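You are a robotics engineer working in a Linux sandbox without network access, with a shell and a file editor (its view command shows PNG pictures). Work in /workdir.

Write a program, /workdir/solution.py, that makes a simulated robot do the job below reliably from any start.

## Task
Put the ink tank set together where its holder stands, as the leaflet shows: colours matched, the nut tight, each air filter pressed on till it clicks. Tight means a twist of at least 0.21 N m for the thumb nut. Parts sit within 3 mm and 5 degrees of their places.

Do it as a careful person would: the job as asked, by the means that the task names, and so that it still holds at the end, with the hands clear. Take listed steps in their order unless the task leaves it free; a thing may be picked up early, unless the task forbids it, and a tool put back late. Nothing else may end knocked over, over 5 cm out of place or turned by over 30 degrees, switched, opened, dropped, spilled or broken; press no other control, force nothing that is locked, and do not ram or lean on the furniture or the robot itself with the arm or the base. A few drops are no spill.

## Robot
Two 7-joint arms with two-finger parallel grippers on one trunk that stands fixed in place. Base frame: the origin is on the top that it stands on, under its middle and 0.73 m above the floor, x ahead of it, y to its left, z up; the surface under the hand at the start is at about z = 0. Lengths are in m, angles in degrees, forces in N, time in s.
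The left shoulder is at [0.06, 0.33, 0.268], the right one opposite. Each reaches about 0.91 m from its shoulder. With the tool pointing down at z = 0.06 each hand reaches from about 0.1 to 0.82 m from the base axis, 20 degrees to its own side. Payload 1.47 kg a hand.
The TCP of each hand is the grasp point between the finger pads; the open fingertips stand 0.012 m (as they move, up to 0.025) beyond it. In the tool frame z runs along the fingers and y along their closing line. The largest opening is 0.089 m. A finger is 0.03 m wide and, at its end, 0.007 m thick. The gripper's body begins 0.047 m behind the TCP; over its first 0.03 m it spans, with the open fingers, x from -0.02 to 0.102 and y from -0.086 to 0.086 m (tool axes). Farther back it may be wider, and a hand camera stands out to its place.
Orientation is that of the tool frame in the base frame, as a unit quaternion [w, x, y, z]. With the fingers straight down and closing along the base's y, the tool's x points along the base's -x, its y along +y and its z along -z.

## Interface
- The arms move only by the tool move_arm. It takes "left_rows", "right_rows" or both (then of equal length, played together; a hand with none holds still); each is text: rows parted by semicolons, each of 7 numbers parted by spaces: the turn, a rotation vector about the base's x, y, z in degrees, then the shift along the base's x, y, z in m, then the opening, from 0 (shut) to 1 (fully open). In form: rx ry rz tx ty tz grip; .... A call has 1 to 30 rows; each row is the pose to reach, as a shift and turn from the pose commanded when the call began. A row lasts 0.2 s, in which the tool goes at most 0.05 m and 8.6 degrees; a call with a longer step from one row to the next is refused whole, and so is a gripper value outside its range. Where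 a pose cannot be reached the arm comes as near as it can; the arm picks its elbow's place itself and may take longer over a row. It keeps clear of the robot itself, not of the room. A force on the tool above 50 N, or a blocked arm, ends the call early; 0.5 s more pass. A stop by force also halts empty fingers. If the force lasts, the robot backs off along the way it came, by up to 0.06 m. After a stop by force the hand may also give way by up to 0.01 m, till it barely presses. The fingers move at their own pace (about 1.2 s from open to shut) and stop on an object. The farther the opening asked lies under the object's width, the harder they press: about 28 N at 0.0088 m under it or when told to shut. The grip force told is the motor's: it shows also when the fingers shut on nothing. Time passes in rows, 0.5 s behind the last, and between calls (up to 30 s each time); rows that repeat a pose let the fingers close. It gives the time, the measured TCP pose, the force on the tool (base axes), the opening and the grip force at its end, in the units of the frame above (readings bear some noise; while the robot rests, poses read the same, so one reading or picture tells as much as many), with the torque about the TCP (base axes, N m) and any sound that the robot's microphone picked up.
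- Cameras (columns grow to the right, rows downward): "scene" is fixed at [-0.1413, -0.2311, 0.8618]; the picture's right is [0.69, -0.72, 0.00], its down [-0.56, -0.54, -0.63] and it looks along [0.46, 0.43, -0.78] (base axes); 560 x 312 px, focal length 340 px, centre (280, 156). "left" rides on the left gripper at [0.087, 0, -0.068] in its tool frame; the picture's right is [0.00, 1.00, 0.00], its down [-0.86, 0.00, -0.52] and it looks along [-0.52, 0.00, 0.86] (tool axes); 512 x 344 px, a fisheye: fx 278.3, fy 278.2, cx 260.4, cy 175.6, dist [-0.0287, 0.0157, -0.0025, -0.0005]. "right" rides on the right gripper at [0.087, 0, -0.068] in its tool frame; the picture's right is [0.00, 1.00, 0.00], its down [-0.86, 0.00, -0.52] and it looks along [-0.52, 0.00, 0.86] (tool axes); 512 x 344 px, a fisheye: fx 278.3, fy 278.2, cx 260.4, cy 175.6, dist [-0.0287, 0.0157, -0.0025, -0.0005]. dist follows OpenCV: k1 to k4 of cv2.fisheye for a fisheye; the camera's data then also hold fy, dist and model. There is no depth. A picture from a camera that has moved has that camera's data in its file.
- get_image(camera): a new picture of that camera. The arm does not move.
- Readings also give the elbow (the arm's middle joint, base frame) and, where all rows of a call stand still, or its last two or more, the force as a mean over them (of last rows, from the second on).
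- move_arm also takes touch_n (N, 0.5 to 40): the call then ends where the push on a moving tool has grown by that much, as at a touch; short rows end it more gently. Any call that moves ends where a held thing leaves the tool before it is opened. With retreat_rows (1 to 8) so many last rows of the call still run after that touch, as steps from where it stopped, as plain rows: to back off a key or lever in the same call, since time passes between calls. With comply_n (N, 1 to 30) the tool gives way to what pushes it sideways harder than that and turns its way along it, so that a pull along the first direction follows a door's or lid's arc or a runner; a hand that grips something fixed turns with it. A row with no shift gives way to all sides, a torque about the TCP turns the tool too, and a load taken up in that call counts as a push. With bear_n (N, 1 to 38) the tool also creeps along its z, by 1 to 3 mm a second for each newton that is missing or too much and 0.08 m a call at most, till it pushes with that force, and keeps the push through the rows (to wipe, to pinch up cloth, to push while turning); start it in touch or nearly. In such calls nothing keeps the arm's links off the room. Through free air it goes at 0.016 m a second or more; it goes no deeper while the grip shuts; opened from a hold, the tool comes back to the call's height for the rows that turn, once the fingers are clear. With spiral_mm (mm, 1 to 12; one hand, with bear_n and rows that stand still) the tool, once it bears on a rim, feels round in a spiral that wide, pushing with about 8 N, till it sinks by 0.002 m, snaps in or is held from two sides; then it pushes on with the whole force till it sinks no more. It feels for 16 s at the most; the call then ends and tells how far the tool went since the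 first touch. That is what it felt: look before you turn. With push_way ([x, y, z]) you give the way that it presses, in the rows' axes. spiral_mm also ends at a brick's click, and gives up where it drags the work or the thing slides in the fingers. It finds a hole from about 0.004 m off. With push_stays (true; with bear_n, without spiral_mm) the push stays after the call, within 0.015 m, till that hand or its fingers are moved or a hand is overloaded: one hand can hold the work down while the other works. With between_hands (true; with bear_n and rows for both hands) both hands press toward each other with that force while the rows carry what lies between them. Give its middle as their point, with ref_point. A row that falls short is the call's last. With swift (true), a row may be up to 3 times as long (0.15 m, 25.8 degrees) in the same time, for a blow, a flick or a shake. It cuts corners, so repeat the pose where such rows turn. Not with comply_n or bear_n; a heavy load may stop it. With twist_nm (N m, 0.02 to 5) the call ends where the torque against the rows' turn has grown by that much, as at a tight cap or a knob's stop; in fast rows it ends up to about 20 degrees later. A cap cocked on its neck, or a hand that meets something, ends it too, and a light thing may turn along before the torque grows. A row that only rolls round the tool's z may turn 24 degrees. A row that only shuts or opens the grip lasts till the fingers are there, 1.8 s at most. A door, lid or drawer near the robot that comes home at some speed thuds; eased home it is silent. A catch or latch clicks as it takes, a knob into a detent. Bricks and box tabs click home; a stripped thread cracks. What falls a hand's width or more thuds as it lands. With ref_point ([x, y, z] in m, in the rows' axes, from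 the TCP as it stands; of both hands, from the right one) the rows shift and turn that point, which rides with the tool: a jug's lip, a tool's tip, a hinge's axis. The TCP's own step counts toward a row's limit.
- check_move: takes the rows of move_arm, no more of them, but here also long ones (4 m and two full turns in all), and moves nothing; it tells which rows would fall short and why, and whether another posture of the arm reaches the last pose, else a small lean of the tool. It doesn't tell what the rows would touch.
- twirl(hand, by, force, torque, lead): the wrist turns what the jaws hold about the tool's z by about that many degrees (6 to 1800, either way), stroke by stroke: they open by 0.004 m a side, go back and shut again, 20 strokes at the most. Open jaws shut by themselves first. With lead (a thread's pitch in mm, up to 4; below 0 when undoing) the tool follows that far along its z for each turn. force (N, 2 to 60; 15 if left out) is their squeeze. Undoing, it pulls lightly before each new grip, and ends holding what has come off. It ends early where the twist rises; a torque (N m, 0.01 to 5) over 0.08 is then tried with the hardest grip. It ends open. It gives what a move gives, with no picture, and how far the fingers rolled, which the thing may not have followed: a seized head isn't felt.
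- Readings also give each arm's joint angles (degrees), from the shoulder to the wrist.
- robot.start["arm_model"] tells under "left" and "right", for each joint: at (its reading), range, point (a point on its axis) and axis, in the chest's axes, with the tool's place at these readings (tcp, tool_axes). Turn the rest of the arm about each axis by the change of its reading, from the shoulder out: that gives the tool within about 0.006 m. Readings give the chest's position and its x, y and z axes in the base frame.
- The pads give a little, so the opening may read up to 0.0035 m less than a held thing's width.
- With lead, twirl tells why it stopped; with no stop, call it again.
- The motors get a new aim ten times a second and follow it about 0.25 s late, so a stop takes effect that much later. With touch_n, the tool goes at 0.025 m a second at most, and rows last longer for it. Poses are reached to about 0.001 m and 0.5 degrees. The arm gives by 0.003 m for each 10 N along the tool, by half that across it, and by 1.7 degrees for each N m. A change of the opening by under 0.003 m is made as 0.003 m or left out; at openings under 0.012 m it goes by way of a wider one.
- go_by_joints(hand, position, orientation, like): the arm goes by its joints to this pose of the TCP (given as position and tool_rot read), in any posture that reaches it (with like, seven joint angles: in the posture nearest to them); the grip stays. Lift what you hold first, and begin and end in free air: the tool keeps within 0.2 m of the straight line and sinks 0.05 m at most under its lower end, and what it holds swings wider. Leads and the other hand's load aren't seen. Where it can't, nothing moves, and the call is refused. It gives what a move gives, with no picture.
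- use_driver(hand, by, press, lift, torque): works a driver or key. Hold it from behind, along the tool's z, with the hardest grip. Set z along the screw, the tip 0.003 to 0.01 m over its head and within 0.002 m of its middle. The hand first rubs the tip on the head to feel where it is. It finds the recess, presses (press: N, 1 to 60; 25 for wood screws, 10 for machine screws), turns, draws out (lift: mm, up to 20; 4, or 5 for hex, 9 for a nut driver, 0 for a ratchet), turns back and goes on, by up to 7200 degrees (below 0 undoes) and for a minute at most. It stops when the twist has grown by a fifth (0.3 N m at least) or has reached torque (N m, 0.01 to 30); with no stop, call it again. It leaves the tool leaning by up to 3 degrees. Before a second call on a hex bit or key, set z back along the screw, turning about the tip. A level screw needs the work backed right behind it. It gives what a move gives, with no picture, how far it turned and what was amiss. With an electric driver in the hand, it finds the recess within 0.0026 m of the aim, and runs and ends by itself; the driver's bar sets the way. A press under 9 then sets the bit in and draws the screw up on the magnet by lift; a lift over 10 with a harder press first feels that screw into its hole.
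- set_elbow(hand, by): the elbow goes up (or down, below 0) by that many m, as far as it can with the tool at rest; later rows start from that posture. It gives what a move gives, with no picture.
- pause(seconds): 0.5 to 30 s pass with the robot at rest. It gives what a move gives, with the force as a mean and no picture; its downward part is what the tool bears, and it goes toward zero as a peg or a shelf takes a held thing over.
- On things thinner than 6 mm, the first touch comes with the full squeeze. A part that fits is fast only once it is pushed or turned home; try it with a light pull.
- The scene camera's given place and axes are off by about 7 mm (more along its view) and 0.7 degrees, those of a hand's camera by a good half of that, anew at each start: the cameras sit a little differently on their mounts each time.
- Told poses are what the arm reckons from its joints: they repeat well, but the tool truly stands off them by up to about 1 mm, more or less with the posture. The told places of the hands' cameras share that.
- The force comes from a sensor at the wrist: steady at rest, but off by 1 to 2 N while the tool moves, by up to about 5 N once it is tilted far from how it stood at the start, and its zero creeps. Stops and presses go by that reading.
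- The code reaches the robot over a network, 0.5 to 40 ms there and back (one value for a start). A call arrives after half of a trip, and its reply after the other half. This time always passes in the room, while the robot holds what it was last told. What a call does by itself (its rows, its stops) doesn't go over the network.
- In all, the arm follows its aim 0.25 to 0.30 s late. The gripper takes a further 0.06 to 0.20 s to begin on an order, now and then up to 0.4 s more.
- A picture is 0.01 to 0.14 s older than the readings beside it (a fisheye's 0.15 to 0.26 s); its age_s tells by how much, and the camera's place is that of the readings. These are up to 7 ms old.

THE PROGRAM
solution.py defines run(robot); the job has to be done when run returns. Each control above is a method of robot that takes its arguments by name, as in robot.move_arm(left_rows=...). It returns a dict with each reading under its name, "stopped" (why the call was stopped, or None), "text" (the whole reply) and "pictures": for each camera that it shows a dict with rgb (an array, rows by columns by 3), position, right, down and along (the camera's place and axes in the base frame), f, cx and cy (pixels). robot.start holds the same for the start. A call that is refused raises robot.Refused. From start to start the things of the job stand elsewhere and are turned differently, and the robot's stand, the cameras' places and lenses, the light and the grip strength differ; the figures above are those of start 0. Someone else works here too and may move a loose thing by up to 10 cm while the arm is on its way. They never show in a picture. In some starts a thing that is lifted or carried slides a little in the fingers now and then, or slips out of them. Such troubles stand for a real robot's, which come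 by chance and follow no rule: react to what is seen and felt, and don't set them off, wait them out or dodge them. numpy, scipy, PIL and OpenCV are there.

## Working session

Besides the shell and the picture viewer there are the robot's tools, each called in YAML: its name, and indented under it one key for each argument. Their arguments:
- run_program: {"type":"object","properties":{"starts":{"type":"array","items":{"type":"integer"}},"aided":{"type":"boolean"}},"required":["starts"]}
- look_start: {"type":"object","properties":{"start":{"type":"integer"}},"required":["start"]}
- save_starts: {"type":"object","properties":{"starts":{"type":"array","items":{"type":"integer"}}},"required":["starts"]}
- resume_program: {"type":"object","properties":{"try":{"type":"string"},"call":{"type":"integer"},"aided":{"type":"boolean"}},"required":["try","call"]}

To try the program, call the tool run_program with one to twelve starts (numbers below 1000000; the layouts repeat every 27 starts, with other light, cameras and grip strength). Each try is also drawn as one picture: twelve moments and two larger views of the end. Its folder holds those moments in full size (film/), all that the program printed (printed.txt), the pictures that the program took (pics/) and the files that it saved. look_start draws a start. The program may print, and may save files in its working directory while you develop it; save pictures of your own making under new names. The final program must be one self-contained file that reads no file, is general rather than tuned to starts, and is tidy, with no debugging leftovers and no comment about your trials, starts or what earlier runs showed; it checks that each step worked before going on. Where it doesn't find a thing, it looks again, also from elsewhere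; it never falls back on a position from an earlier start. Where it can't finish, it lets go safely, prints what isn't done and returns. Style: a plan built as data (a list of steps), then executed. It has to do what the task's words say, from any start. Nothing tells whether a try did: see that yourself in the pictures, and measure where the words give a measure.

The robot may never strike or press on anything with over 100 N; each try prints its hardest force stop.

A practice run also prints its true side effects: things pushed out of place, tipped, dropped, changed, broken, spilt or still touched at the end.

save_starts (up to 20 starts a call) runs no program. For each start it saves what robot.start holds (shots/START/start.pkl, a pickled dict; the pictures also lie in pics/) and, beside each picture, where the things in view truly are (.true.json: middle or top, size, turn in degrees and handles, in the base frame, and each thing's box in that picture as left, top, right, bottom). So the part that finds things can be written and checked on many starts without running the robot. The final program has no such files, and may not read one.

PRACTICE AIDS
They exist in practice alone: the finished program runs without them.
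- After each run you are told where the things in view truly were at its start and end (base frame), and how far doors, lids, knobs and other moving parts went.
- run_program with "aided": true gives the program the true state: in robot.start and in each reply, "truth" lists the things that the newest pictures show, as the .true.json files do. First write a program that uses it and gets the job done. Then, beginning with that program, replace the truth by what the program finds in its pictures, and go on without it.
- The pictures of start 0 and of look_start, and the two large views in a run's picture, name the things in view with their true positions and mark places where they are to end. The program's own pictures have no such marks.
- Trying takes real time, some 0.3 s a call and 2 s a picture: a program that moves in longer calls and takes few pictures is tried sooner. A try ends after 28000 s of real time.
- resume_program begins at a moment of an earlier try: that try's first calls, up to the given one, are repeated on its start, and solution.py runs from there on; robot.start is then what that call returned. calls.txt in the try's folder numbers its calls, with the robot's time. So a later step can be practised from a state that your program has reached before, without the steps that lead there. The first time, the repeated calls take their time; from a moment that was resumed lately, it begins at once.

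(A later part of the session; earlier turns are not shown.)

```bash
cd /workdir; cat dev/p6_plan.py dev/p1_kin.py
```

```text
# ---------------------------------------------------------------- the robot's body, and where it has room

WIDEST = 0.0888
GAP = 0.006  # between each pad and a part before the grip shuts
CRUISE = 0.15  # the hand and its load travel above everything on the table
FAR = 0.05  # clearances beyond this all count the same
DROP = 0.004  # how far a part that is put down may be let fall where the fingers have no room
BEST_MERIT = 10.0  # of a pose with the fingers straight down and room all round
CAMERA = np.array([0.087, 0.0, -0.068])
LINK_RADII = np.array([0.062, 0.062, 0.058, 0.058, 0.058, 0.07, 0.056, 0.05, 0.05, 0.05, 0.052])


def hand_balls(opening):
    """The gripper and its camera, as rows of x, y, z and radius in the tool frame."""
    tip, half = finger_reach(opening), opening / 2
    balls = [(*CAMERA, 0.022), (0.062, 0, -0.094, 0.013), (-0.044, 0, -0.093, 0.021), (-0.044, 0, -0.11, 0.021),
             (0, 0, -0.068, 0.024), (0, 0, -0.14, 0.046), (0, 0, -0.175, 0.042), (0, 0, -0.21, 0.042), (0, 0, -0.25, 0.048)]
    for s in (-1, 1):
        balls += [(x, s * (half + y), tip - up, 0) for x in (-0.015, -0.005, 0.005, 0.015)
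                  for up, thick in ((0, 0.007), (0.01, 0.013), (0.022, 0.013), (0.036, 0.014)) for y in (0, thick)]
        balls += [(0, s * (half + 0.012), tip - 0.052, 0.013), (0, s * (0.036 + 0.85 * half), tip - 0.076, 0.014),
                  (0, s * 0.032, -0.07, 0.026), (0, s * 0.02, -0.105, 0.036),
                  (0.021, s * 0.048, -0.047, 0), (-0.021, s * 0.048, -0.047, 0)]
    return np.array(balls)


def bulky(balls):
    return balls[balls[:, 3] > 0]


def shape_balls(shape, at):
    """Points on a shape's edges, as balls of no size."""
    points = np.vstack([s.edges(s.middle + Z, 0.015)[0] for s in shape.bulk])
    return raised(apply(at, points), 0.0)


def link_centres(points, axes):
    shoulder, upper, elbow, wrist = (points[:, j] for j in (1, 2, 3, 4))
    return np.stack([shoulder - 0.045 * axes[:, 1], shoulder + 0.045 * axes[:, 1],
                     *(shoulder + s * (upper - shoulder) for s in (0.25, 0.5, 0.75)), elbow,
                     *(elbow + s * (wrist - elbow) for s in (0.2, 0.4, 0.6, 0.8, 1.0))], 1)


def carried(tools, balls):
    """The balls' centres for each tool pose."""
    return balls[:, :3] @ tools[:, :3, :3].transpose(0, 2, 1) + tools[:, None, :3, 3]


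def clearance(centres, radii, obstacles):
    """For each row of balls, its least distance from the (shape, pose) obstacles."""
    least = np.full(centres.shape[:2], FAR)
    low, high = centres.min((0, 1), initial=9.0), centres.max((0, 1), initial=-9.0)
    for shape, at in obstacles:
        middle, reach = apply(at, shape.middle), shape.radius + FAR + radii
        if np.linalg.norm(middle - np.clip(middle, low, high)) < reach.max():
            near = np.square(centres - middle).sum(-1) < reach ** 2
            distance = shape.distance(apply(inv(at), centres[near])) - np.broadcast_to(radii, near.shape)[near]
            least[near] = np.minimum(least[near], distance)
    return least.min(1)


def spacing(centres, radii, others, other_radii):
    """For each row, the least distance between two sets of balls."""
    between = np.linalg.norm(centres[:, :, None] - others[:, None], axis=-1)
    return (between - radii[:, None] - other_radii).min((1, 2), initial=FAR)


def way_out(tools):
    """The direction in which a hand comes to a place and leaves it: between its own axis and straight up."""
    way, closing = Z - tools[..., :3, 2], tools[..., :3, 1]
    return unit(way - (way * closing).sum(-1, keepdims=True) * closing)


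def backed(tools, distance):
    out = np.array(tools)
    out[..., :3, 3] += distance * way_out(out)
    return out


def look_pose(target, side, slant, distance):
    """The tool pose whose camera sees the target clear of the fingers, at that slant from the vertical."""
    aim = 21.0
    tool = tool_down(target, side, aim - slant)
    return tool @ shift(*-(CAMERA + distance * turn(Y, -aim) @ Z))


def aloft(tool, balls):
    """The pose on the way out of this one where the hand and its load are at cruising height."""
    lowest = (apply(tool, balls[:, :3])[:, 2] - balls[:, 3]).min()
    return backed(tool, max(0.0, CRUISE - lowest) / way_out(tool)[2])


class Body:
    """One arm's reach and bulk."""

    def __init__(self, start, hand, room):
        self.chain, self.room = Chain(start, hand), room
        self.parking = self.outstretched(70.0 if hand == "left" else -40.0)
        self.neighbour = np.zeros((0, 4))  # the other arm's balls
        self.refused = []  # tool poses that turned out not to work

    def outstretched(self, side):
        return tool_down(raised(self.chain.shoulder[:2], 0.3) + 0.35 * turn(Z, side) @ X, side)

    def balls(self, joints):
        """The whole arm as the other arm has to shun it."""
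        tools, points, axes = self.chain.forward(joints)
        hand = bulky(hand_balls(WIDEST))
        return np.vstack([np.c_[link_centres(points, axes)[0], LINK_RADII + 0.02],
                          np.c_[carried(tools, hand)[0], hand[:, 3] + 0.02]])

    def room_at(self, joints, hand, obstacles):
        """For rows of joint angles: the clearance from the obstacles, that from the robot, and the lowest point."""
        tools, points, axes = self.chain.forward(joints)
        links = link_centres(points, axes)
        balls = carried(tools, hand)
        centres, radii = np.concatenate([links[:, 2:], balls], 1), np.r_[LINK_RADII[2:], hand[:, 3]]
        own = np.min([clearance(centres, radii, self.room.mast), clearance(balls, hand[:, 3], self.room.feet),
                      spacing(balls, hand[:, 3], links[:, :4], LINK_RADII[:4]),
                      spacing(centres, radii, self.neighbour[None, :, :3], self.neighbour[:, 3])], 0)
        return clearance(centres, radii, obstacles), own, (centres[..., 2] - radii).min(1)

    def ease(self, tools, hand, obstacles, lifts=(0.0,)):
        """How easily the arm takes these poses and the ways out of them (-inf where it can't)."""
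        merit, joints = np.full(len(tools), 9.0), None
        for lift in lifts:
            joints, reached = self.chain.inverse(backed(tools, lift), joints)
            things, own, lowest = self.room_at(joints, bulky(hand), obstacles)
            here = 1.5 * ramp(own, 0, 0.04) + ramp(things, 0, 0.02) + ramp(self.chain.play(joints), 0, 15)
            merit = np.minimum(merit, np.where(reached & (own > 0.003) & (things > 0.002) & (lowest > 0), here, -np.inf))
        for bad in self.refused:
            near = np.linalg.norm(tools[:, :3, 3] - bad[:3, 3], axis=1) < 0.02
            merit[near & (np.einsum("nij,ij->n", tools[:, :3, :3], bad[:3, :3]) > 2.85)] = -np.inf
        return merit

    def appraise(self, tools, width, obstacles, lifted=None):
        """How good poses are for taking or leaving a part (-inf where they won't do); lifted are its points."""
        shape, tools = tools.shape[:-2], tools.reshape(-1, 4, 4)
        merit = np.where(tools[:, 2, 2] < -0.3, 1.5 * -tools[:, 2, 2], -np.inf)
        wide, shut = hand_balls(width + 2 * GAP), hand_balls(width)
        things, ground = np.full((2, len(tools)), FAR)

        def probe(least, balls, lift, solids, limit):
            live = np.flatnonzero(np.isfinite(merit))
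            least[live] = np.minimum(least[live], clearance(carried(backed(tools[live], lift), balls), balls[:, 3], solids))
            merit[least < limit] = -np.inf

        for balls in shut, wide:
            probe(ground, balls, 0, self.room.ground, 0.0004)
        for lift in 0, 0.012, 0.03, 0.06, 0.1:
            probe(things, wide, lift, obstacles + self.room.robot, 0.002)
        merit += 3 * ramp(things, 0, 0.012) + 2 * ramp(ground, 0, 0.003)
        live = np.flatnonzero(np.isfinite(merit))
        if len(live):
            merit[live] += self.ease(tools[live], wide, obstacles, (0.0, 0.09, 0.18))
            for lift in () if lifted is None else (0.015, 0.04, 0.08):
                points = lifted + lift * way_out(tools[live])[:, None]
                merit[live[clearance(points, np.zeros(len(lifted)), obstacles + self.room.robot) < -0.002]] = -np.inf
        return merit.reshape(shape)

    def vantage(self, target, side, slant, distance, hand, obstacles):
        """The pose nearest to the one wished for from which the camera sees the target, or None."""
        changes = np.array(list(product(range(-60, 61, 15), range(-30, 21, 10), (0, 0.03, 0.06, 0.1, 0.15))))
        tools = np.array([look_pose(target, side + a, slant + b, distance + c) for a, b, c in changes])
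        merit = self.ease(tools, hand, obstacles) - np.abs(changes) @ (0.015, 0.03, 12)
        merit[(carried(tools, hand)[..., 2] - hand[:, 3]).min(1) < CRUISE] = -np.inf
        eyes = tools[:, :3, :3] @ CAMERA + tools[:, :3, 3]
        sight = target + np.linspace(0.15, 0.9, 16)[:, None] * (eyes - target)[:, None]
        merit += 3 * ramp(clearance(sight, np.zeros(16), obstacles + self.room.robot), 0, 0.015)
        return tools[merit.argmax()] if np.isfinite(merit.max()) else None

    def route(self, joints, tool, hand, obstacles):
        """Postures that lead from these joints through free air to cruising height over the tool pose, or None."""
        (goal,), (reached,) = self.chain.inverse(aloft(tool, hand), self.chain.inverse(tool)[0])
        ends = np.array([joints, goal])
        higher, there = self.chain.inverse(shift(z=0.08) @ self.chain.forward(ends)[0], ends)
        hubs = np.tile(self.chain.inverse(self.outstretched(0.0))[0], (2, 1))
        hubs[:, 0], hubs[:, 6] = 0.6 * ends[:, 0], ends[:, 6]
        best, most = None, 0.0
        for way in [], higher[there], hubs[:1], hubs[1:], hubs, [*higher[:1][there[:1]], *hubs, *higher[1:][there[1:]]]:
            path = [joints, *way, goal]
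            samples = np.vstack([np.linspace(a, b, 30) for a, b in zip(path, path[1:])])
            things, own, lowest = self.room_at(samples, hand, obstacles)
            spare = min(things.min() - min(0.02, things[0], things[-1]), own.min() - min(0.02, own[0], own[-1]),
                        lowest.min() - min(CRUISE - 0.015, lowest[0]), 0.0)
            merit = 0.012 + spare - 0.0005 * len(way)
            if reached and merit > most:
                best, most = path[1:], merit
        return best


# ---------------------------------------------------------------- choosing a grip

@dataclass
class Hold:
    """A way to have a part between the pads."""
    closing: np.ndarray  # the part's axis along which the fingers close
    width: float
    height: float  # of the point on the part's middle line that comes between the pads
    fits: bool = False  # whether the part can be fitted from this hold, with the fingers along its axis

    def grips(self, shape, fitting):
        """The part's poses in the tool frame, and how firm each is."""
        swings = [0] if fitting else range(0, 360, 10)
        tools, firmness = [], []
        for swing, flip, depth, aside in product(swings, (1, -1), (0.006, 0.002), (0, -0.004, 0.004, -0.008, 0.008)):
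            along, across = turn(self.closing, swing) @ -Z, flip * self.closing
            tools.append(pose(np.array([np.cross(across, along), across, along]).T, self.height * Z)
                         @ shift(aside, 0, depth - finger_reach(self.width)))
            firmness.append(250 * (depth - 0.006) - 70 * abs(aside))
        tools, hand = np.array(tools), bulky(hand_balls(self.width + 2 * GAP))
        free = clearance(carried(tools, hand), hand[:, 3], [(shape, np.eye(4))]) > 0.003
        return inv(tools[free]), np.array(firmness)[free]


@dataclass
class Move:
    """How to take a part, and which of its axes points up where it is put down (None: it goes to its seat)."""
    merit: float
    width: float
    held: np.ndarray
    take: np.ndarray
    up: np.ndarray


def free_spots(body, thing):
    """A few places on the board with much room round them, well within reach."""
    room = body.room
    spots = lattice(room.board[1][:2, 3], 0.4, 0.02)
    spots = spots[room.inside_board(spots) > 0.015 + thing.shape.radius / 2]
    spare = clearance(raised(spots, 0.025)[:, None], np.array([FAR]), room.obstacles(thing) + room.robot) + FAR
    stretch = np.abs(np.linalg.norm(spots - body.chain.shoulder[:2], axis=1) - 0.38)
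    merit = spare - 0.3 * np.maximum(stretch, 0.04) - 0.05 * np.linalg.norm(spots - thing.middle[:2], axis=1)
    merit[spare < thing.shape.radius * 0.8 + 0.01] = -np.inf
    chosen = []
    while len(chosen) < 4 and np.isfinite(merit.max()):
        chosen.append(spots[merit.argmax()])
        merit[np.linalg.norm(spots - chosen[-1], axis=1) < 0.08] = -np.inf
    return chosen


def resting_places(body, thing, up):
    """Poses in which the part may be let go with that axis up, and the cost of each: some are a little over the board."""
    options = list(product((DROP, 0.0), free_spots(body, thing), attitudes(up)))
    places = [thing.rested(rot, spot, BOARD_TOP + drop) for drop, spot, rot in options]
    return np.reshape(places, (-1, 4, 4)), np.array([drop / DROP for drop, _, _ in options])


def best_move(body, thing, places, costs, up):
    """The best way for this arm to bring the part to one of the places, or None."""
    obstacles, lifted = body.room.obstacles(thing), shape_balls(thing.shape, thing.at)[:, :3]
    best, most = None, -np.inf
    for hold in thing.holds:
        if len(places) and (hold.fits or up is not None):
            grips, firmness = hold.grips(thing.shape, up is None)
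            balls = hand_balls(hold.width)
            leaving = places[0] @ inv(grips)
            spare = (carried(leaving, balls)[..., 2] - balls[:, 3]).min(1) - BOARD_TOP
            usable = (spare > 0.0004) & (leaving[:, 2, 2] < -0.3)
            grips, outlook = grips[usable], (2 * ramp(spare, 0, 0.003) - 1.5 * leaving[:, 2, 2])[usable]
            takes = thing.twins(thing.at) @ inv(grips)[:, None]
            taking = body.appraise(takes, hold.width, obstacles, lifted) + firmness[usable, None]
            outlook += taking.max(1)
            for k in np.argsort(-outlook)[:min(8, np.isfinite(outlook).sum())]:
                merit = taking[k].max() + (body.appraise(places @ inv(grips[k]), hold.width, obstacles) - costs).max()
                if merit > most:
                    best, most = Move(taking[k].max(), hold.width, grips[k], takes[k, taking[k].argmax()], up), merit
    return best


def choose_move(bodies, thing, seat):
    """The arm and the move that take the part to its seat, or else to where it is easier to take from."""
    upright = thing.at[2, 2]
    aims = [(0.0, None), (3.5, Z if upright > 0.9 else turn(X, thing.rights) @ Z)]
    aims += [(4.0 if up[2] > upright + 0.5 else 11.0, up) for up in thing.ups if upright - 0.5 < up[2] < 0.1]
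    options = sorted(((cost + 8.0 * k, k, up) for cost, up in aims for k in range(len(bodies))), key=lambda o: o[0])
    best, most = None, -np.inf
    for cost, k, up in options:
        if most < BEST_MERIT - cost:
            places, costs = (thing.twins(seat), 0.0) if up is None else resting_places(bodies[k], thing, up)
            move = best_move(bodies[k], thing, places, costs, up)
            if move and move.merit - cost > most:
                best, most = (k, move), move.merit - cost
    return best

# ---------------------------------------------------------------- kinematics

class Chain:
    """One arm's joints. The elbow is kept up, and rolled aside only where it would fold too far."""

    FREE = [0, 1, 3, 4, 5, 6]
    MARGINS = np.array([4, 4, 4, 0.3, 4, 4, 4])

    def __init__(self, start, hand):
        model = start["arm_model"][hand]
        chest = pose(np.array(start["chest axes"]).T, start["chest position"])
        self.at = np.array(model["at"])
        self.low, self.high = np.array(model["range"]).T
        self.points = apply(chest, model["point"])
        self.axes = unit(np.array(model["axis"]) @ chest[:3, :3].T)
        rot = Rotation.from_matrix(np.array(model["tool_axes"]).T).as_matrix()
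        self.tool = chest @ pose(rot, model["tcp"])
        self.shoulder = self.points[0]
        self.cross = np.array([np.cross(np.eye(3), a) for a in self.axes])

    def forward(self, q):
        """For rows of joint angles: tool poses, and points and directions of the joints' axes."""
        angle = np.radians(np.atleast_2d(q) - self.at)
        rot = np.tile(np.eye(3), (len(angle), 1, 1))
        off = np.zeros((len(angle), 3))
        points, axes = [], []
        for j, k in enumerate(self.cross):
            point = rot @ self.points[j] + off
            points.append(point)
            axes.append(rot @ self.axes[j])
            a = angle[:, j, None, None]
            rot = rot @ (np.eye(3) + np.sin(a) * k + (1 - np.cos(a)) * (k @ k))
            off = point - rot @ self.points[j]
        tool = np.tile(np.eye(4), (len(angle), 1, 1))
        tool[:, :3, :3] = rot @ self.tool[:3, :3]
        tool[:, :3, 3] = rot @ self.tool[:3, 3] + off
        return tool, np.stack(points, 1), np.stack(axes, 1)

    def guess(self, targets):
        wrist = targets[:, :3, 3] - 0.25 * targets[:, :3, 2] - self.shoulder
        q = np.tile([0.0, -10.0, 0.0, 115.0, 0.0, 75.0, 0.0], (len(targets), 1))
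        q[:, 0] = np.degrees(np.arctan2(wrist[:, 1], wrist[:, 0])) * np.sign(self.axes[0, 2])
        tool, _, axes = self.forward(q)
        have, want = tool[:, :3, 1], targets[:, :3, 1]
        q[:, 6] = np.degrees(np.arctan2((np.cross(have, want) * axes[:, 6]).sum(1), (have * want).sum(1)))
        return q

    def converge(self, targets, q):
        """Move rows of joint angles to tool poses; tell which got there."""
        error = np.zeros(len(q))
        busy = np.arange(len(q))
        for _ in range(40):
            tool, points, axes = self.forward(q[busy])
            spin = Rotation.from_matrix(targets[busy, :3, :3] @ tool[:, :3, :3].transpose(0, 2, 1)).as_rotvec()
            miss = np.hstack([targets[busy, :3, 3] - tool[:, :3, 3], 0.3 * spin])
            error[busy] = np.linalg.norm(miss, axis=1)
            jac = np.concatenate([np.cross(axes, tool[:, None, :3, 3] - points), 0.3 * axes], 2)[:, self.FREE]
            normal = jac @ jac.transpose(0, 2, 1) + (1e-5 + 0.1 * error[busy, None, None] ** 2) * np.eye(6)
            step = np.degrees(np.linalg.solve(normal, jac @ miss[..., None])[..., 0])
            step /= np.maximum(1, np.abs(step).max(1, keepdims=True) / 25)
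            q[np.ix_(busy, self.FREE)] += step
            busy = busy[error[busy] > 1e-5]
            if not len(busy):
                break
        return q, error < 2e-4

    def play(self, q):
        """How far the joints are from the ends of their usable ranges."""
        return (np.minimum(q - self.low, self.high - q) - self.MARGINS).min(-1)

    def inverse(self, targets, seed=None):
        """Joint angles for tool poses, and whether each is reached inside the joints' ranges."""
        targets = np.reshape(targets, (-1, 4, 4))
        q, there = self.converge(targets, self.guess(targets) if seed is None else seed * [1, 1, 0, 1, 1, 1, 1])
        for roll in 20, 35, 50:
            beyond = q[:, 3] - self.high[3] + self.MARGINS[3]
            folded = np.flatnonzero(there & (beyond > 0) & (beyond < 5))
            if len(folded):
                q[folded, 2] = roll * np.where(q[folded, 0] > 0, 1, -1)
                q[folded], there[folded] = self.converge(targets[folded], q[folded])
        if seed is None:
            q[:, 6] = (q[:, 6] + 180) % 360 - 180
        return q, there & (self.play(q) > 0)
```

```bash
cd /workdir; cat dev/p0_head.py dev/p3_parts.py dev/p4_vision.py
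```

```text
import math
from dataclasses import dataclass
from itertools import permutations, product

import cv2
import numpy as np
from scipy.spatial.transform import Rotation

# ---------------------------------------------------------------- poses

X, Y, Z = np.eye(3)


def unit(v):
    v = np.asarray(v, float)
    return v / (np.linalg.norm(v, axis=-1, keepdims=True) + 1e-12)


def turn(axis, degrees):
    return Rotation.from_rotvec(unit(axis) * math.radians(degrees)).as_matrix()


def pose(rot=np.eye(3), at=(0, 0, 0)):
    out = np.eye(4)
    out[:3, :3], out[:3, 3] = rot, at
    return out


def shift(x=0.0, y=0.0, z=0.0):
    return pose(at=(x, y, z))


def inv(t):
    return np.linalg.inv(t)


def apply(t, points):
    return np.asarray(points, float) @ t[:3, :3].T + t[:3, 3]


def nudge(v):
    """The pose of a shift (m) followed by a rotation vector (rad)."""
    return pose(Rotation.from_rotvec(v[3:]).as_matrix(), v[:3])


def gap(a, b):
    """Distance (m) and angle (degrees) between two poses."""
    angle = Rotation.from_matrix(a[:3, :3].T @ b[:3, :3]).magnitude()
    return np.linalg.norm(a[:3, 3] - b[:3, 3]), math.degrees(angle)


def heading(v):
    return math.degrees(math.atan2(v[1], v[0]))


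def tilt_of(t):
    return math.degrees(math.acos(np.clip(t[2, 2], -1, 1)))


def tool_down(at, side, lean=0.0):
    """Fingers down, the camera on the side with that heading; lean swings the tips toward that side."""
    return pose(turn(Z, side) @ turn(Y, -lean) @ np.diag([1.0, -1.0, -1.0]), at)


# ---------------------------------------------------------------- the set's parts

BOARD_TOP = 0.009
POCKETS = (0.078, 0.036, -0.036, -0.078)  # along the holder, from its stud
POCKET_FLOOR, HOLDER_TOP, STUD_TOP = 0.008, 0.036, 0.1105
SPIGOT = 0.010  # ahead of a tank's middle
LID_TOP, COLLAR_TOP, NIPPLE_TOP = 0.080, 0.091, 0.100
BAR_THICK, BLOCK_HEIGHT, FILTER_HEIGHT = 0.010, 0.012, 0.021


def holder_shape(inks=(PATCH,) * 4):
    """Its origin is under the stud; x points from the coloured patches to the back."""
    solids = [box((-0.023, 0.043), around(0, 0.2062), (POCKET_FLOOR, HOLDER_TOP), WHITE),
              box((-0.0416, 0.046), around(0, 0.212), (0, POCKET_FLOOR), METAL),
              rod(0, 0, 0.007, (HOLDER_TOP, STUD_TOP), HIDDEN)]
    for y in POCKETS:
        solids.append(box(around(SPIGOT, 0.0513), around(y, 0.0353), around(HOLDER_TOP, FILM), HOLLOW))
    for y, ink in zip(POCKETS, inks):
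        solids.append(box(around(-0.033, 0.0117), around(y, 0.0277), around(POCKET_FLOOR, FILM), ink))
        solids.append(box(around(-0.023, FILM), around(y, 0.0279), (0.0143, 0.0299), ink))
    return Shape(solids, 0.005)


def tank_shape(ink):
    xs, ys = around(0, 0.0493), around(0, 0.0332)
    return Shape([box(xs, ys, (0, 0.0648), ink), box(xs, ys, (0.0648, LID_TOP), WHITE),
                  rod(-SPIGOT, 0, 0.014, (LID_TOP, COLLAR_TOP), WHITE),
                  rod(-SPIGOT, 0, 0.007, (COLLAR_TOP, NIPPLE_TOP), WHITE),
                  box((0.0042, 0.0199), around(0, 0.0237), around(LID_TOP, FILM), ink),
                  box(around(xs[0], FILM), around(0, 0.0265), (0.0297, 0.0620), WHITE)])


def bar_shape():
    """Its polished sides mirror what is round it, so only the top face is painted."""
    top = around(BAR_THICK, 2 * FILM)
    return Shape([box(around(0, 0.0279), around(0, 0.1937), (0, BAR_THICK - FILM), NONE),
                  box(around(0, 0.028), around(0, 0.1938), around(BAR_THICK, FILM), METAL),
                  rod(0, 0, 0.0075, top, HOLLOW)] + [rod(0, y, 0.016, top, HOLLOW) for y in POCKETS])


def blocks_shape():
    """The two blocks that the bar lies on, in its frame."""
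    return Shape([box(around(0, 0.05), around(y, 0.018), (-BLOCK_HEIGHT, -FILM), HIDDEN) for y in (-0.057, 0.057)])


def nut_shape():
    return Shape([rod(0, 0, 0.0296, (0.0148, 0.027), BLACK), rod(0, 0, 0.0159, (0, 0.0148), BLACK)], 0.002)


def filter_shape(ink):
    return Shape([rod(0, 0, 0.0204, (0, 0.0164), ink), rod(0, 0, 0.0129, (0.0164, 0.0181), WHITE),
                  rod(0, 0, 0.0038, (0.0181, FILTER_HEIGHT), WHITE)], 0.002)


# ---------------------------------------------------------------- pictures

STILL = 1e-6  # the slack of what can't have changed
SLIDES = [(0.0, [0], [0], [0]),  # the odds of a kind of slide, and its shifts aside, shifts down and swings to try
          (-0.08, [0], [0.002, 0.005, 0.008, 0.011, -0.003], [0]),
          (-0.16, [0], [0, 0.005], [0, -6, 6, -13, 13, -22, 22]),
          (-0.2, [-0.008, -0.004, 0.004, 0.008], [0, 0.005], [0])]


def ramp(x, zero, one):
    return np.clip((x - zero) / (one - zero), 0, 1)


def sample(image, uv, how=cv2.INTER_LINEAR):
    """The image's values between pixels."""
    flat = np.float32(uv).reshape(-1, 2)
    rows = -(-len(flat) // 1024)
    grid = np.resize(flat, (rows, 1024, 2))
    values = cv2.remap(image, grid[..., 0], grid[..., 1], how, borderMode=cv2.BORDER_REPLICATE)
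    return values.reshape(rows * 1024, -1)[:len(flat)].reshape(uv.shape[:-1] + image.shape[2:])


class Lens:
    """A hand camera: its fisheye, how it truly sits against the told place, and its white."""

    def __init__(self, picture):
        self.focal = np.array([picture["f"], picture.get("fy", picture["f"])])
        self.centre = np.array([picture["cx"], picture["cy"]])
        self.size = np.array(picture["rgb"].shape[1::-1])
        self.bend = np.poly1d([*picture["dist"][::-1], 1.0])
        self.error = np.zeros(6)
        self.white = np.percentile(picture["rgb"].reshape(-1, 3), 97, axis=0)
        angles = np.linspace(0, 1.4, 400)
        flat = (np.stack(np.meshgrid(*map(np.arange, self.size)), -1) - self.centre) / self.focal
        angle = np.interp(np.linalg.norm(flat, axis=-1), angles * self.bend(angles ** 2), angles)[..., None]
        self.rays = np.concatenate([unit(flat) * np.sin(angle), np.cos(angle)], -1)

    def project(self, points):
        angle = np.arctan2(np.linalg.norm(points[..., :2], axis=-1), points[..., 2])
        bent = np.where(angle < 1.4, angle * self.bend(angle ** 2), 9.0)
        return self.centre + self.focal * unit(points[..., :2]) * bent[..., None]

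    def shows(self, uv, margin=4):
        return ((uv >= margin) & (uv < self.size - 1 - margin)).all(-1)


def balance(lens, views):
    """Take the camera's white from the brightest of the table in its views."""
    u, v = np.meshgrid(np.arange(0, lens.size[0], 3), np.arange(0, lens.size[1] * 5 // 8, 3))
    pixels = []
    for view in views:
        xy = view.on_level(u, v, 0.0)[..., :2]
        pixels.append(view.raw[v, u][((xy > AREA[0]) & (xy < AREA[1])).all(-1)])
    pixels = np.vstack(pixels).astype(float)
    light = pixels.sum(1)
    usable = pixels.max(1) < 250
    top = pixels[usable & (light >= np.percentile(light[usable], 82))]
    lens.white = np.median(top / top.sum(1, keepdims=True), 0) * np.percentile(light, 92)
    for view in views:
        view.develop()


def told_camera(picture):
    axes = np.array([picture["right"], picture["down"], picture["along"]]).T
    return pose(Rotation.from_matrix(axes).as_matrix(), picture["position"])


class View:
    """A picture with the poses of its camera and of the hand that took it."""

    def __init__(self, picture, lens, tool, opening):
        self.raw, self.lens, self.tool = picture["rgb"], lens, tool
        self.told = told_camera(picture)
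        self.riders = [(finger_shape(opening), tool)]  # the fingers, and what they hold
        self.develop()

    @property
    def camera(self):
        return self.told @ nudge(self.lens.error)

    def project(self, points):
        return self.lens.project(apply(inv(self.camera), points))

    def rays(self, u, v):
        return self.lens.rays[v, u] @ self.camera[:3, :3].T

    def on_level(self, u, v, height):
        """Where pixels' rays meet a level plane."""
        eye, rays = self.camera[:3, 3], self.rays(u, v)
        return eye + rays * ((height - eye[2]) / np.minimum(rays[..., 2:], -1e-3))

    def develop(self):
        """Per paint: how much each pixel looks like it (like), and a value that rises into it (rise)."""
        self.rgb = cv2.GaussianBlur(np.float32(self.raw / self.lens.white), (0, 0), 0.7)
        log = np.log(self.rgb + 0.03)
        red, blue = log[..., 0] - log[..., 1], log[..., 2] - log[..., 1]
        light = np.log(self.rgb.max(-1) + 0.03)
        mean = self.rgb.mean(-1)
        like = np.zeros((HIDDEN + 1,) + red.shape, np.float32)
        like[CYAN] = ramp(-red, 0.27, 0.55) * ramp(blue, -0.15, 0.0)
        like[MAGENTA] = ramp(red + blue, 0.2, 0.6) * ramp(red, 0.1, 0.25)
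        like[YELLOW] = ramp(-blue - 1.5 * np.maximum(red - 0.1, 0), 0.3, 0.6)
        inked = like.max(0)
        dark = (1 - inked) * ramp(mean, 0.21, 0.14)
        like[BOARD] = ramp(-red, 0.05, 0.10) * (1 - inked - dark)
        plain = 1 - inked - dark - like[BOARD]
        glint = ramp(blue - red, -0.10, -0.02) * ramp(mean, 0.68, 0.5)  # shadows are warmer than black plastic
        like[BLACK] = dark + plain * np.maximum(ramp(mean, 0.42, 0.32), glint)
        like[WHITE] = plain * ramp(mean, 0.28, 0.44) * (1 - 0.5 * glint)
        like[METAL] = plain
        like[HOLLOW] = (1 - inked) * ramp(mean, 0.7, 0.4) * (1 - 0.7 * like[BOARD])
        like[PATCH] = np.maximum(inked, like[BLACK])
        self.like = like
        self.rise = like.copy()
        self.rise[BLACK] = 0.5 * like[BLACK] - light
        self.rise[WHITE] = 0.7 * (plain + light)
        self.rise[HOLLOW] = -light

    def cast(self, rays, others, but=None):
        """The paint that rays from the camera meet on the riders or the (shape, pose) others, and how far away."""
        eye = self.camera[:3, 3]
        paint, depth = np.zeros(len(rays), int), np.full(len(rays), np.inf)
        for shape, at in [rider for rider in self.riders if rider[0] is not but] + list(others):
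            to = apply(at, shape.middle) - eye
            near = np.flatnonzero(to @ to - (rays @ to) ** 2 < shape.radius ** 2)
            met, far = shape.cast(apply(inv(at), eye), rays[near] @ at[:3, :3])
            first = far < depth[near]
            paint[near[first]], depth[near[first]] = met[first], far[first]
        return paint, depth

    def backdrop(self, others, ground=()):
        """For each pixel, the paint that it should show and how far away the others hide what is behind."""
        u, v = np.meshgrid(*(np.arange(0, n, 2) for n in self.lens.size))
        rays = self.rays(u, v).reshape(-1, 3)
        paint, depth = self.cast(rays, others)
        paint[np.isfinite(depth) & (paint == NONE)] = HIDDEN
        for shape, at in ground:
            paint = np.where(paint, paint, shape.cast(apply(inv(at), self.camera[:3, 3]), rays @ at[:3, :3])[0])
        paint = np.uint8(np.where(paint, paint, WHITE))
        return [a.reshape(u.shape).repeat(2, 0).repeat(2, 1) for a in (paint, np.float32(depth))]

    def borders(self, shape, at, others=()):
        """The thing's visible borders between paints: points and directions across, and the two paints."""
        eye = apply(inv(at), self.camera[:3, 3])
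        points, tangents = shape.edges(eye)
        across = unit(np.cross(tangents, points - eye))
        far = np.linalg.norm(points - eye, axis=1)
        steps = np.array([-2.0, -0.3, 0.3, 2.0])[:, None, None] * (far / self.lens.focal[0])[:, None]
        rays = unit(points + steps * across - eye)
        paint, depth = shape.cast(eye, rays)
        cover = self.cast(rays.reshape(-1, 3) @ at[:3, :3].T, others, shape)[1].reshape(depth.shape)
        keep = (paint[0] == paint[1]) & (paint[2] == paint[3]) & (paint[1] != paint[2])
        keep &= (np.abs(depth[1:3].min(0) - far) < 0.004) & (paint != HIDDEN).all(0)
        keep &= (cover > far + 0.002).all(0) & self.lens.shows(self.project(apply(at, points)))
        return points[keep], tangents[keep], across[keep], paint[1][keep], paint[2][keep]

    def match(self, shape, at, reach, others=()):
        """Look for the thing's borders within reach pixels of where they are expected."""
        points, tangents, across, before, after = self.borders(shape, at, others)
        if len(points) < 4:
            return Match(self, np.zeros((0, 3)), np.zeros((0, 2)), np.zeros((0, 2)), np.zeros(0), 0)
        uv, ahead, aside = (self.project(apply(at, points + 1e-4 * d)) for d in (0, tangents, across))
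        along = unit(ahead - uv)
        normal = along[:, ::-1] * [1, -1]
        normal *= np.sign(((aside - uv) * normal).sum(1, keepdims=True))
        offsets = np.arange(-reach - 2, reach + 2.1, 0.5)
        line = uv[:, None] + offsets[:, None] * normal[:, None]
        colour = np.mean([sample(self.rgb, line + d * along[:, None]) for d in (-1, 0, 1)], 0)
        rise = np.zeros(line.shape[:2])
        for paint in set(before) | set(after):
            rise += sample(self.rise[paint], line) * ((after == paint) * 1.0 - (before == paint))[:, None]
        slope = np.linalg.norm(colour[:, 5:-3] - colour[:, 3:-5], axis=-1)
        sure = ramp(rise[:, 8:] - rise[:, :-8], 0.1, 0.6) * ramp(slope, 0.008, 0.04)
        peak = (slope[:, 1:-1] >= slope[:, :-2]) & (slope[:, 1:-1] > slope[:, 2:])
        merit = peak * (sure * slope ** 0.3)[:, 1:-1] / (1 + (offsets[5:-5] / reach) ** 2)
        best, rows = merit.argmax(1) + 1, np.arange(len(uv))
        left, top, right = (slope[rows, best + d] for d in (-1, 0, 1))
        offset = offsets[4 + best] + 0.25 * (left - right) / np.minimum(left - 2 * top + right, -1e-9)
        weight = sure[rows, best] * (merit.max(1) > 0)
        found = weight > 0.1
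        target = uv + offset[:, None] * normal
        return Match(self, points[found], target[found], normal[found], weight[found], len(points))


@dataclass
class Match:
    view: View
    points: np.ndarray
    target: np.ndarray
    normal: np.ndarray
    weight: np.ndarray
    expected: int

    def misses(self, at):
        return ((self.view.project(apply(at, self.points)) - self.target) * self.normal).sum(1)


def solve(misses, start, weight, slack, scale, prior=None):
    """Robust least squares; slack is how far each unknown may be expected to lie from its prior."""
    x = np.array(start, float)
    prior = np.zeros(len(x)) if prior is None else prior
    for _ in range(4):
        r = misses(x)
        jac = np.stack([(misses(x + 1e-6 * e) - r) / 1e-6 for e in np.eye(len(x))], 1)
        w = weight / (1 + (r / scale) ** 2)
        normal = jac.T @ (w[:, None] * jac) + np.diag(1 / np.square(slack))
        x -= np.linalg.solve(normal, jac.T @ (w * r) + (x - prior) / np.square(slack))
    return x


def refine(shape, at, views, slack, others=(), axes=np.eye(3), reaches=(7, 4, 2.5, 2)):
    """Fit a pose to the borders in the views; also tell what share of the borders is where it should be."""
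    pivot = pose(axes, apply(at, shape.middle))
    rest = inv(pivot) @ at
    x = np.zeros(6)
    for reach in reaches:
        matches = [view.match(shape, pivot @ nudge(x) @ rest, reach, others) for view in views]
        weight = np.concatenate([m.weight for m in matches])
        if len(weight) < 8:
            return at, 0.0

        def misses(trial):
            return np.concatenate([m.misses(pivot @ nudge(trial) @ rest) for m in matches])

        x = solve(misses, x, weight, slack, reach / 4)
    return pivot @ nudge(x) @ rest, weight[np.abs(misses(x)) < 1].sum() / sum(m.expected for m in matches)


def calibrate(lens, shape, at, views, others=()):
    """Fit the camera's mounting and the holder's place together to views from all sides."""
    slack = [0.004, 0.004, 0.006, 0.006, 0.006, 0.006, 0.02, 0.02, 0.0003, 0.0005, 0.0005, 0.1]
    x = np.r_[lens.error, np.zeros(6)]
    for reach in (12, 8, 5, 3, 2):
        matches = [view.match(shape, at @ nudge(x[6:]), reach, others) for view in views]
        weight = np.concatenate([m.weight for m in matches])

        def misses(trial):
            lens.error = trial[:6]
            return np.concatenate([m.misses(at @ nudge(trial[6:])) for m in matches])

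        x = solve(misses, x, 0.1 * weight, slack, reach / 4)
    return at @ nudge(x[6:]), weight[np.abs(misses(x)) < 1].sum() / max(1, sum(m.expected for m in matches))


def find_load(view, shape, at):
    """Where a part now is between the pads: likeliest where it was, else slid the way it hangs, else swung."""
    closing = view.tool[:3, 1]
    aside = unit(np.cross(Z, closing))
    pads = pose(np.array([aside, closing, np.cross(aside, closing)]).T, view.tool[:3, 3])
    fingers, view.riders = view.riders, []  # they hide nothing that lies between them
    best, most = at, 0.25
    for odds, asides, downs, swings in SLIDES:
        for x, z, swing in product(asides, downs, swings) if most < 0.8 + odds else ():
            start = pads @ pose(turn(Y, swing), (x, 0, z)) @ inv(pads) @ at
            slack = [0.002 if len(asides) > 1 else 0.0004, 0.0005, 0.002 if len(downs) > 1 else 0.0006,
                     STILL, 0.05 if len(swings) > 1 else STILL, STILL]
            fit, share = refine(shape, start, [view], slack, axes=pads[:3, :3], reaches=(6, 3, 2))
            if share + odds > most:
                best, most = fit, share + odds
    view.riders = fingers
    return best
```

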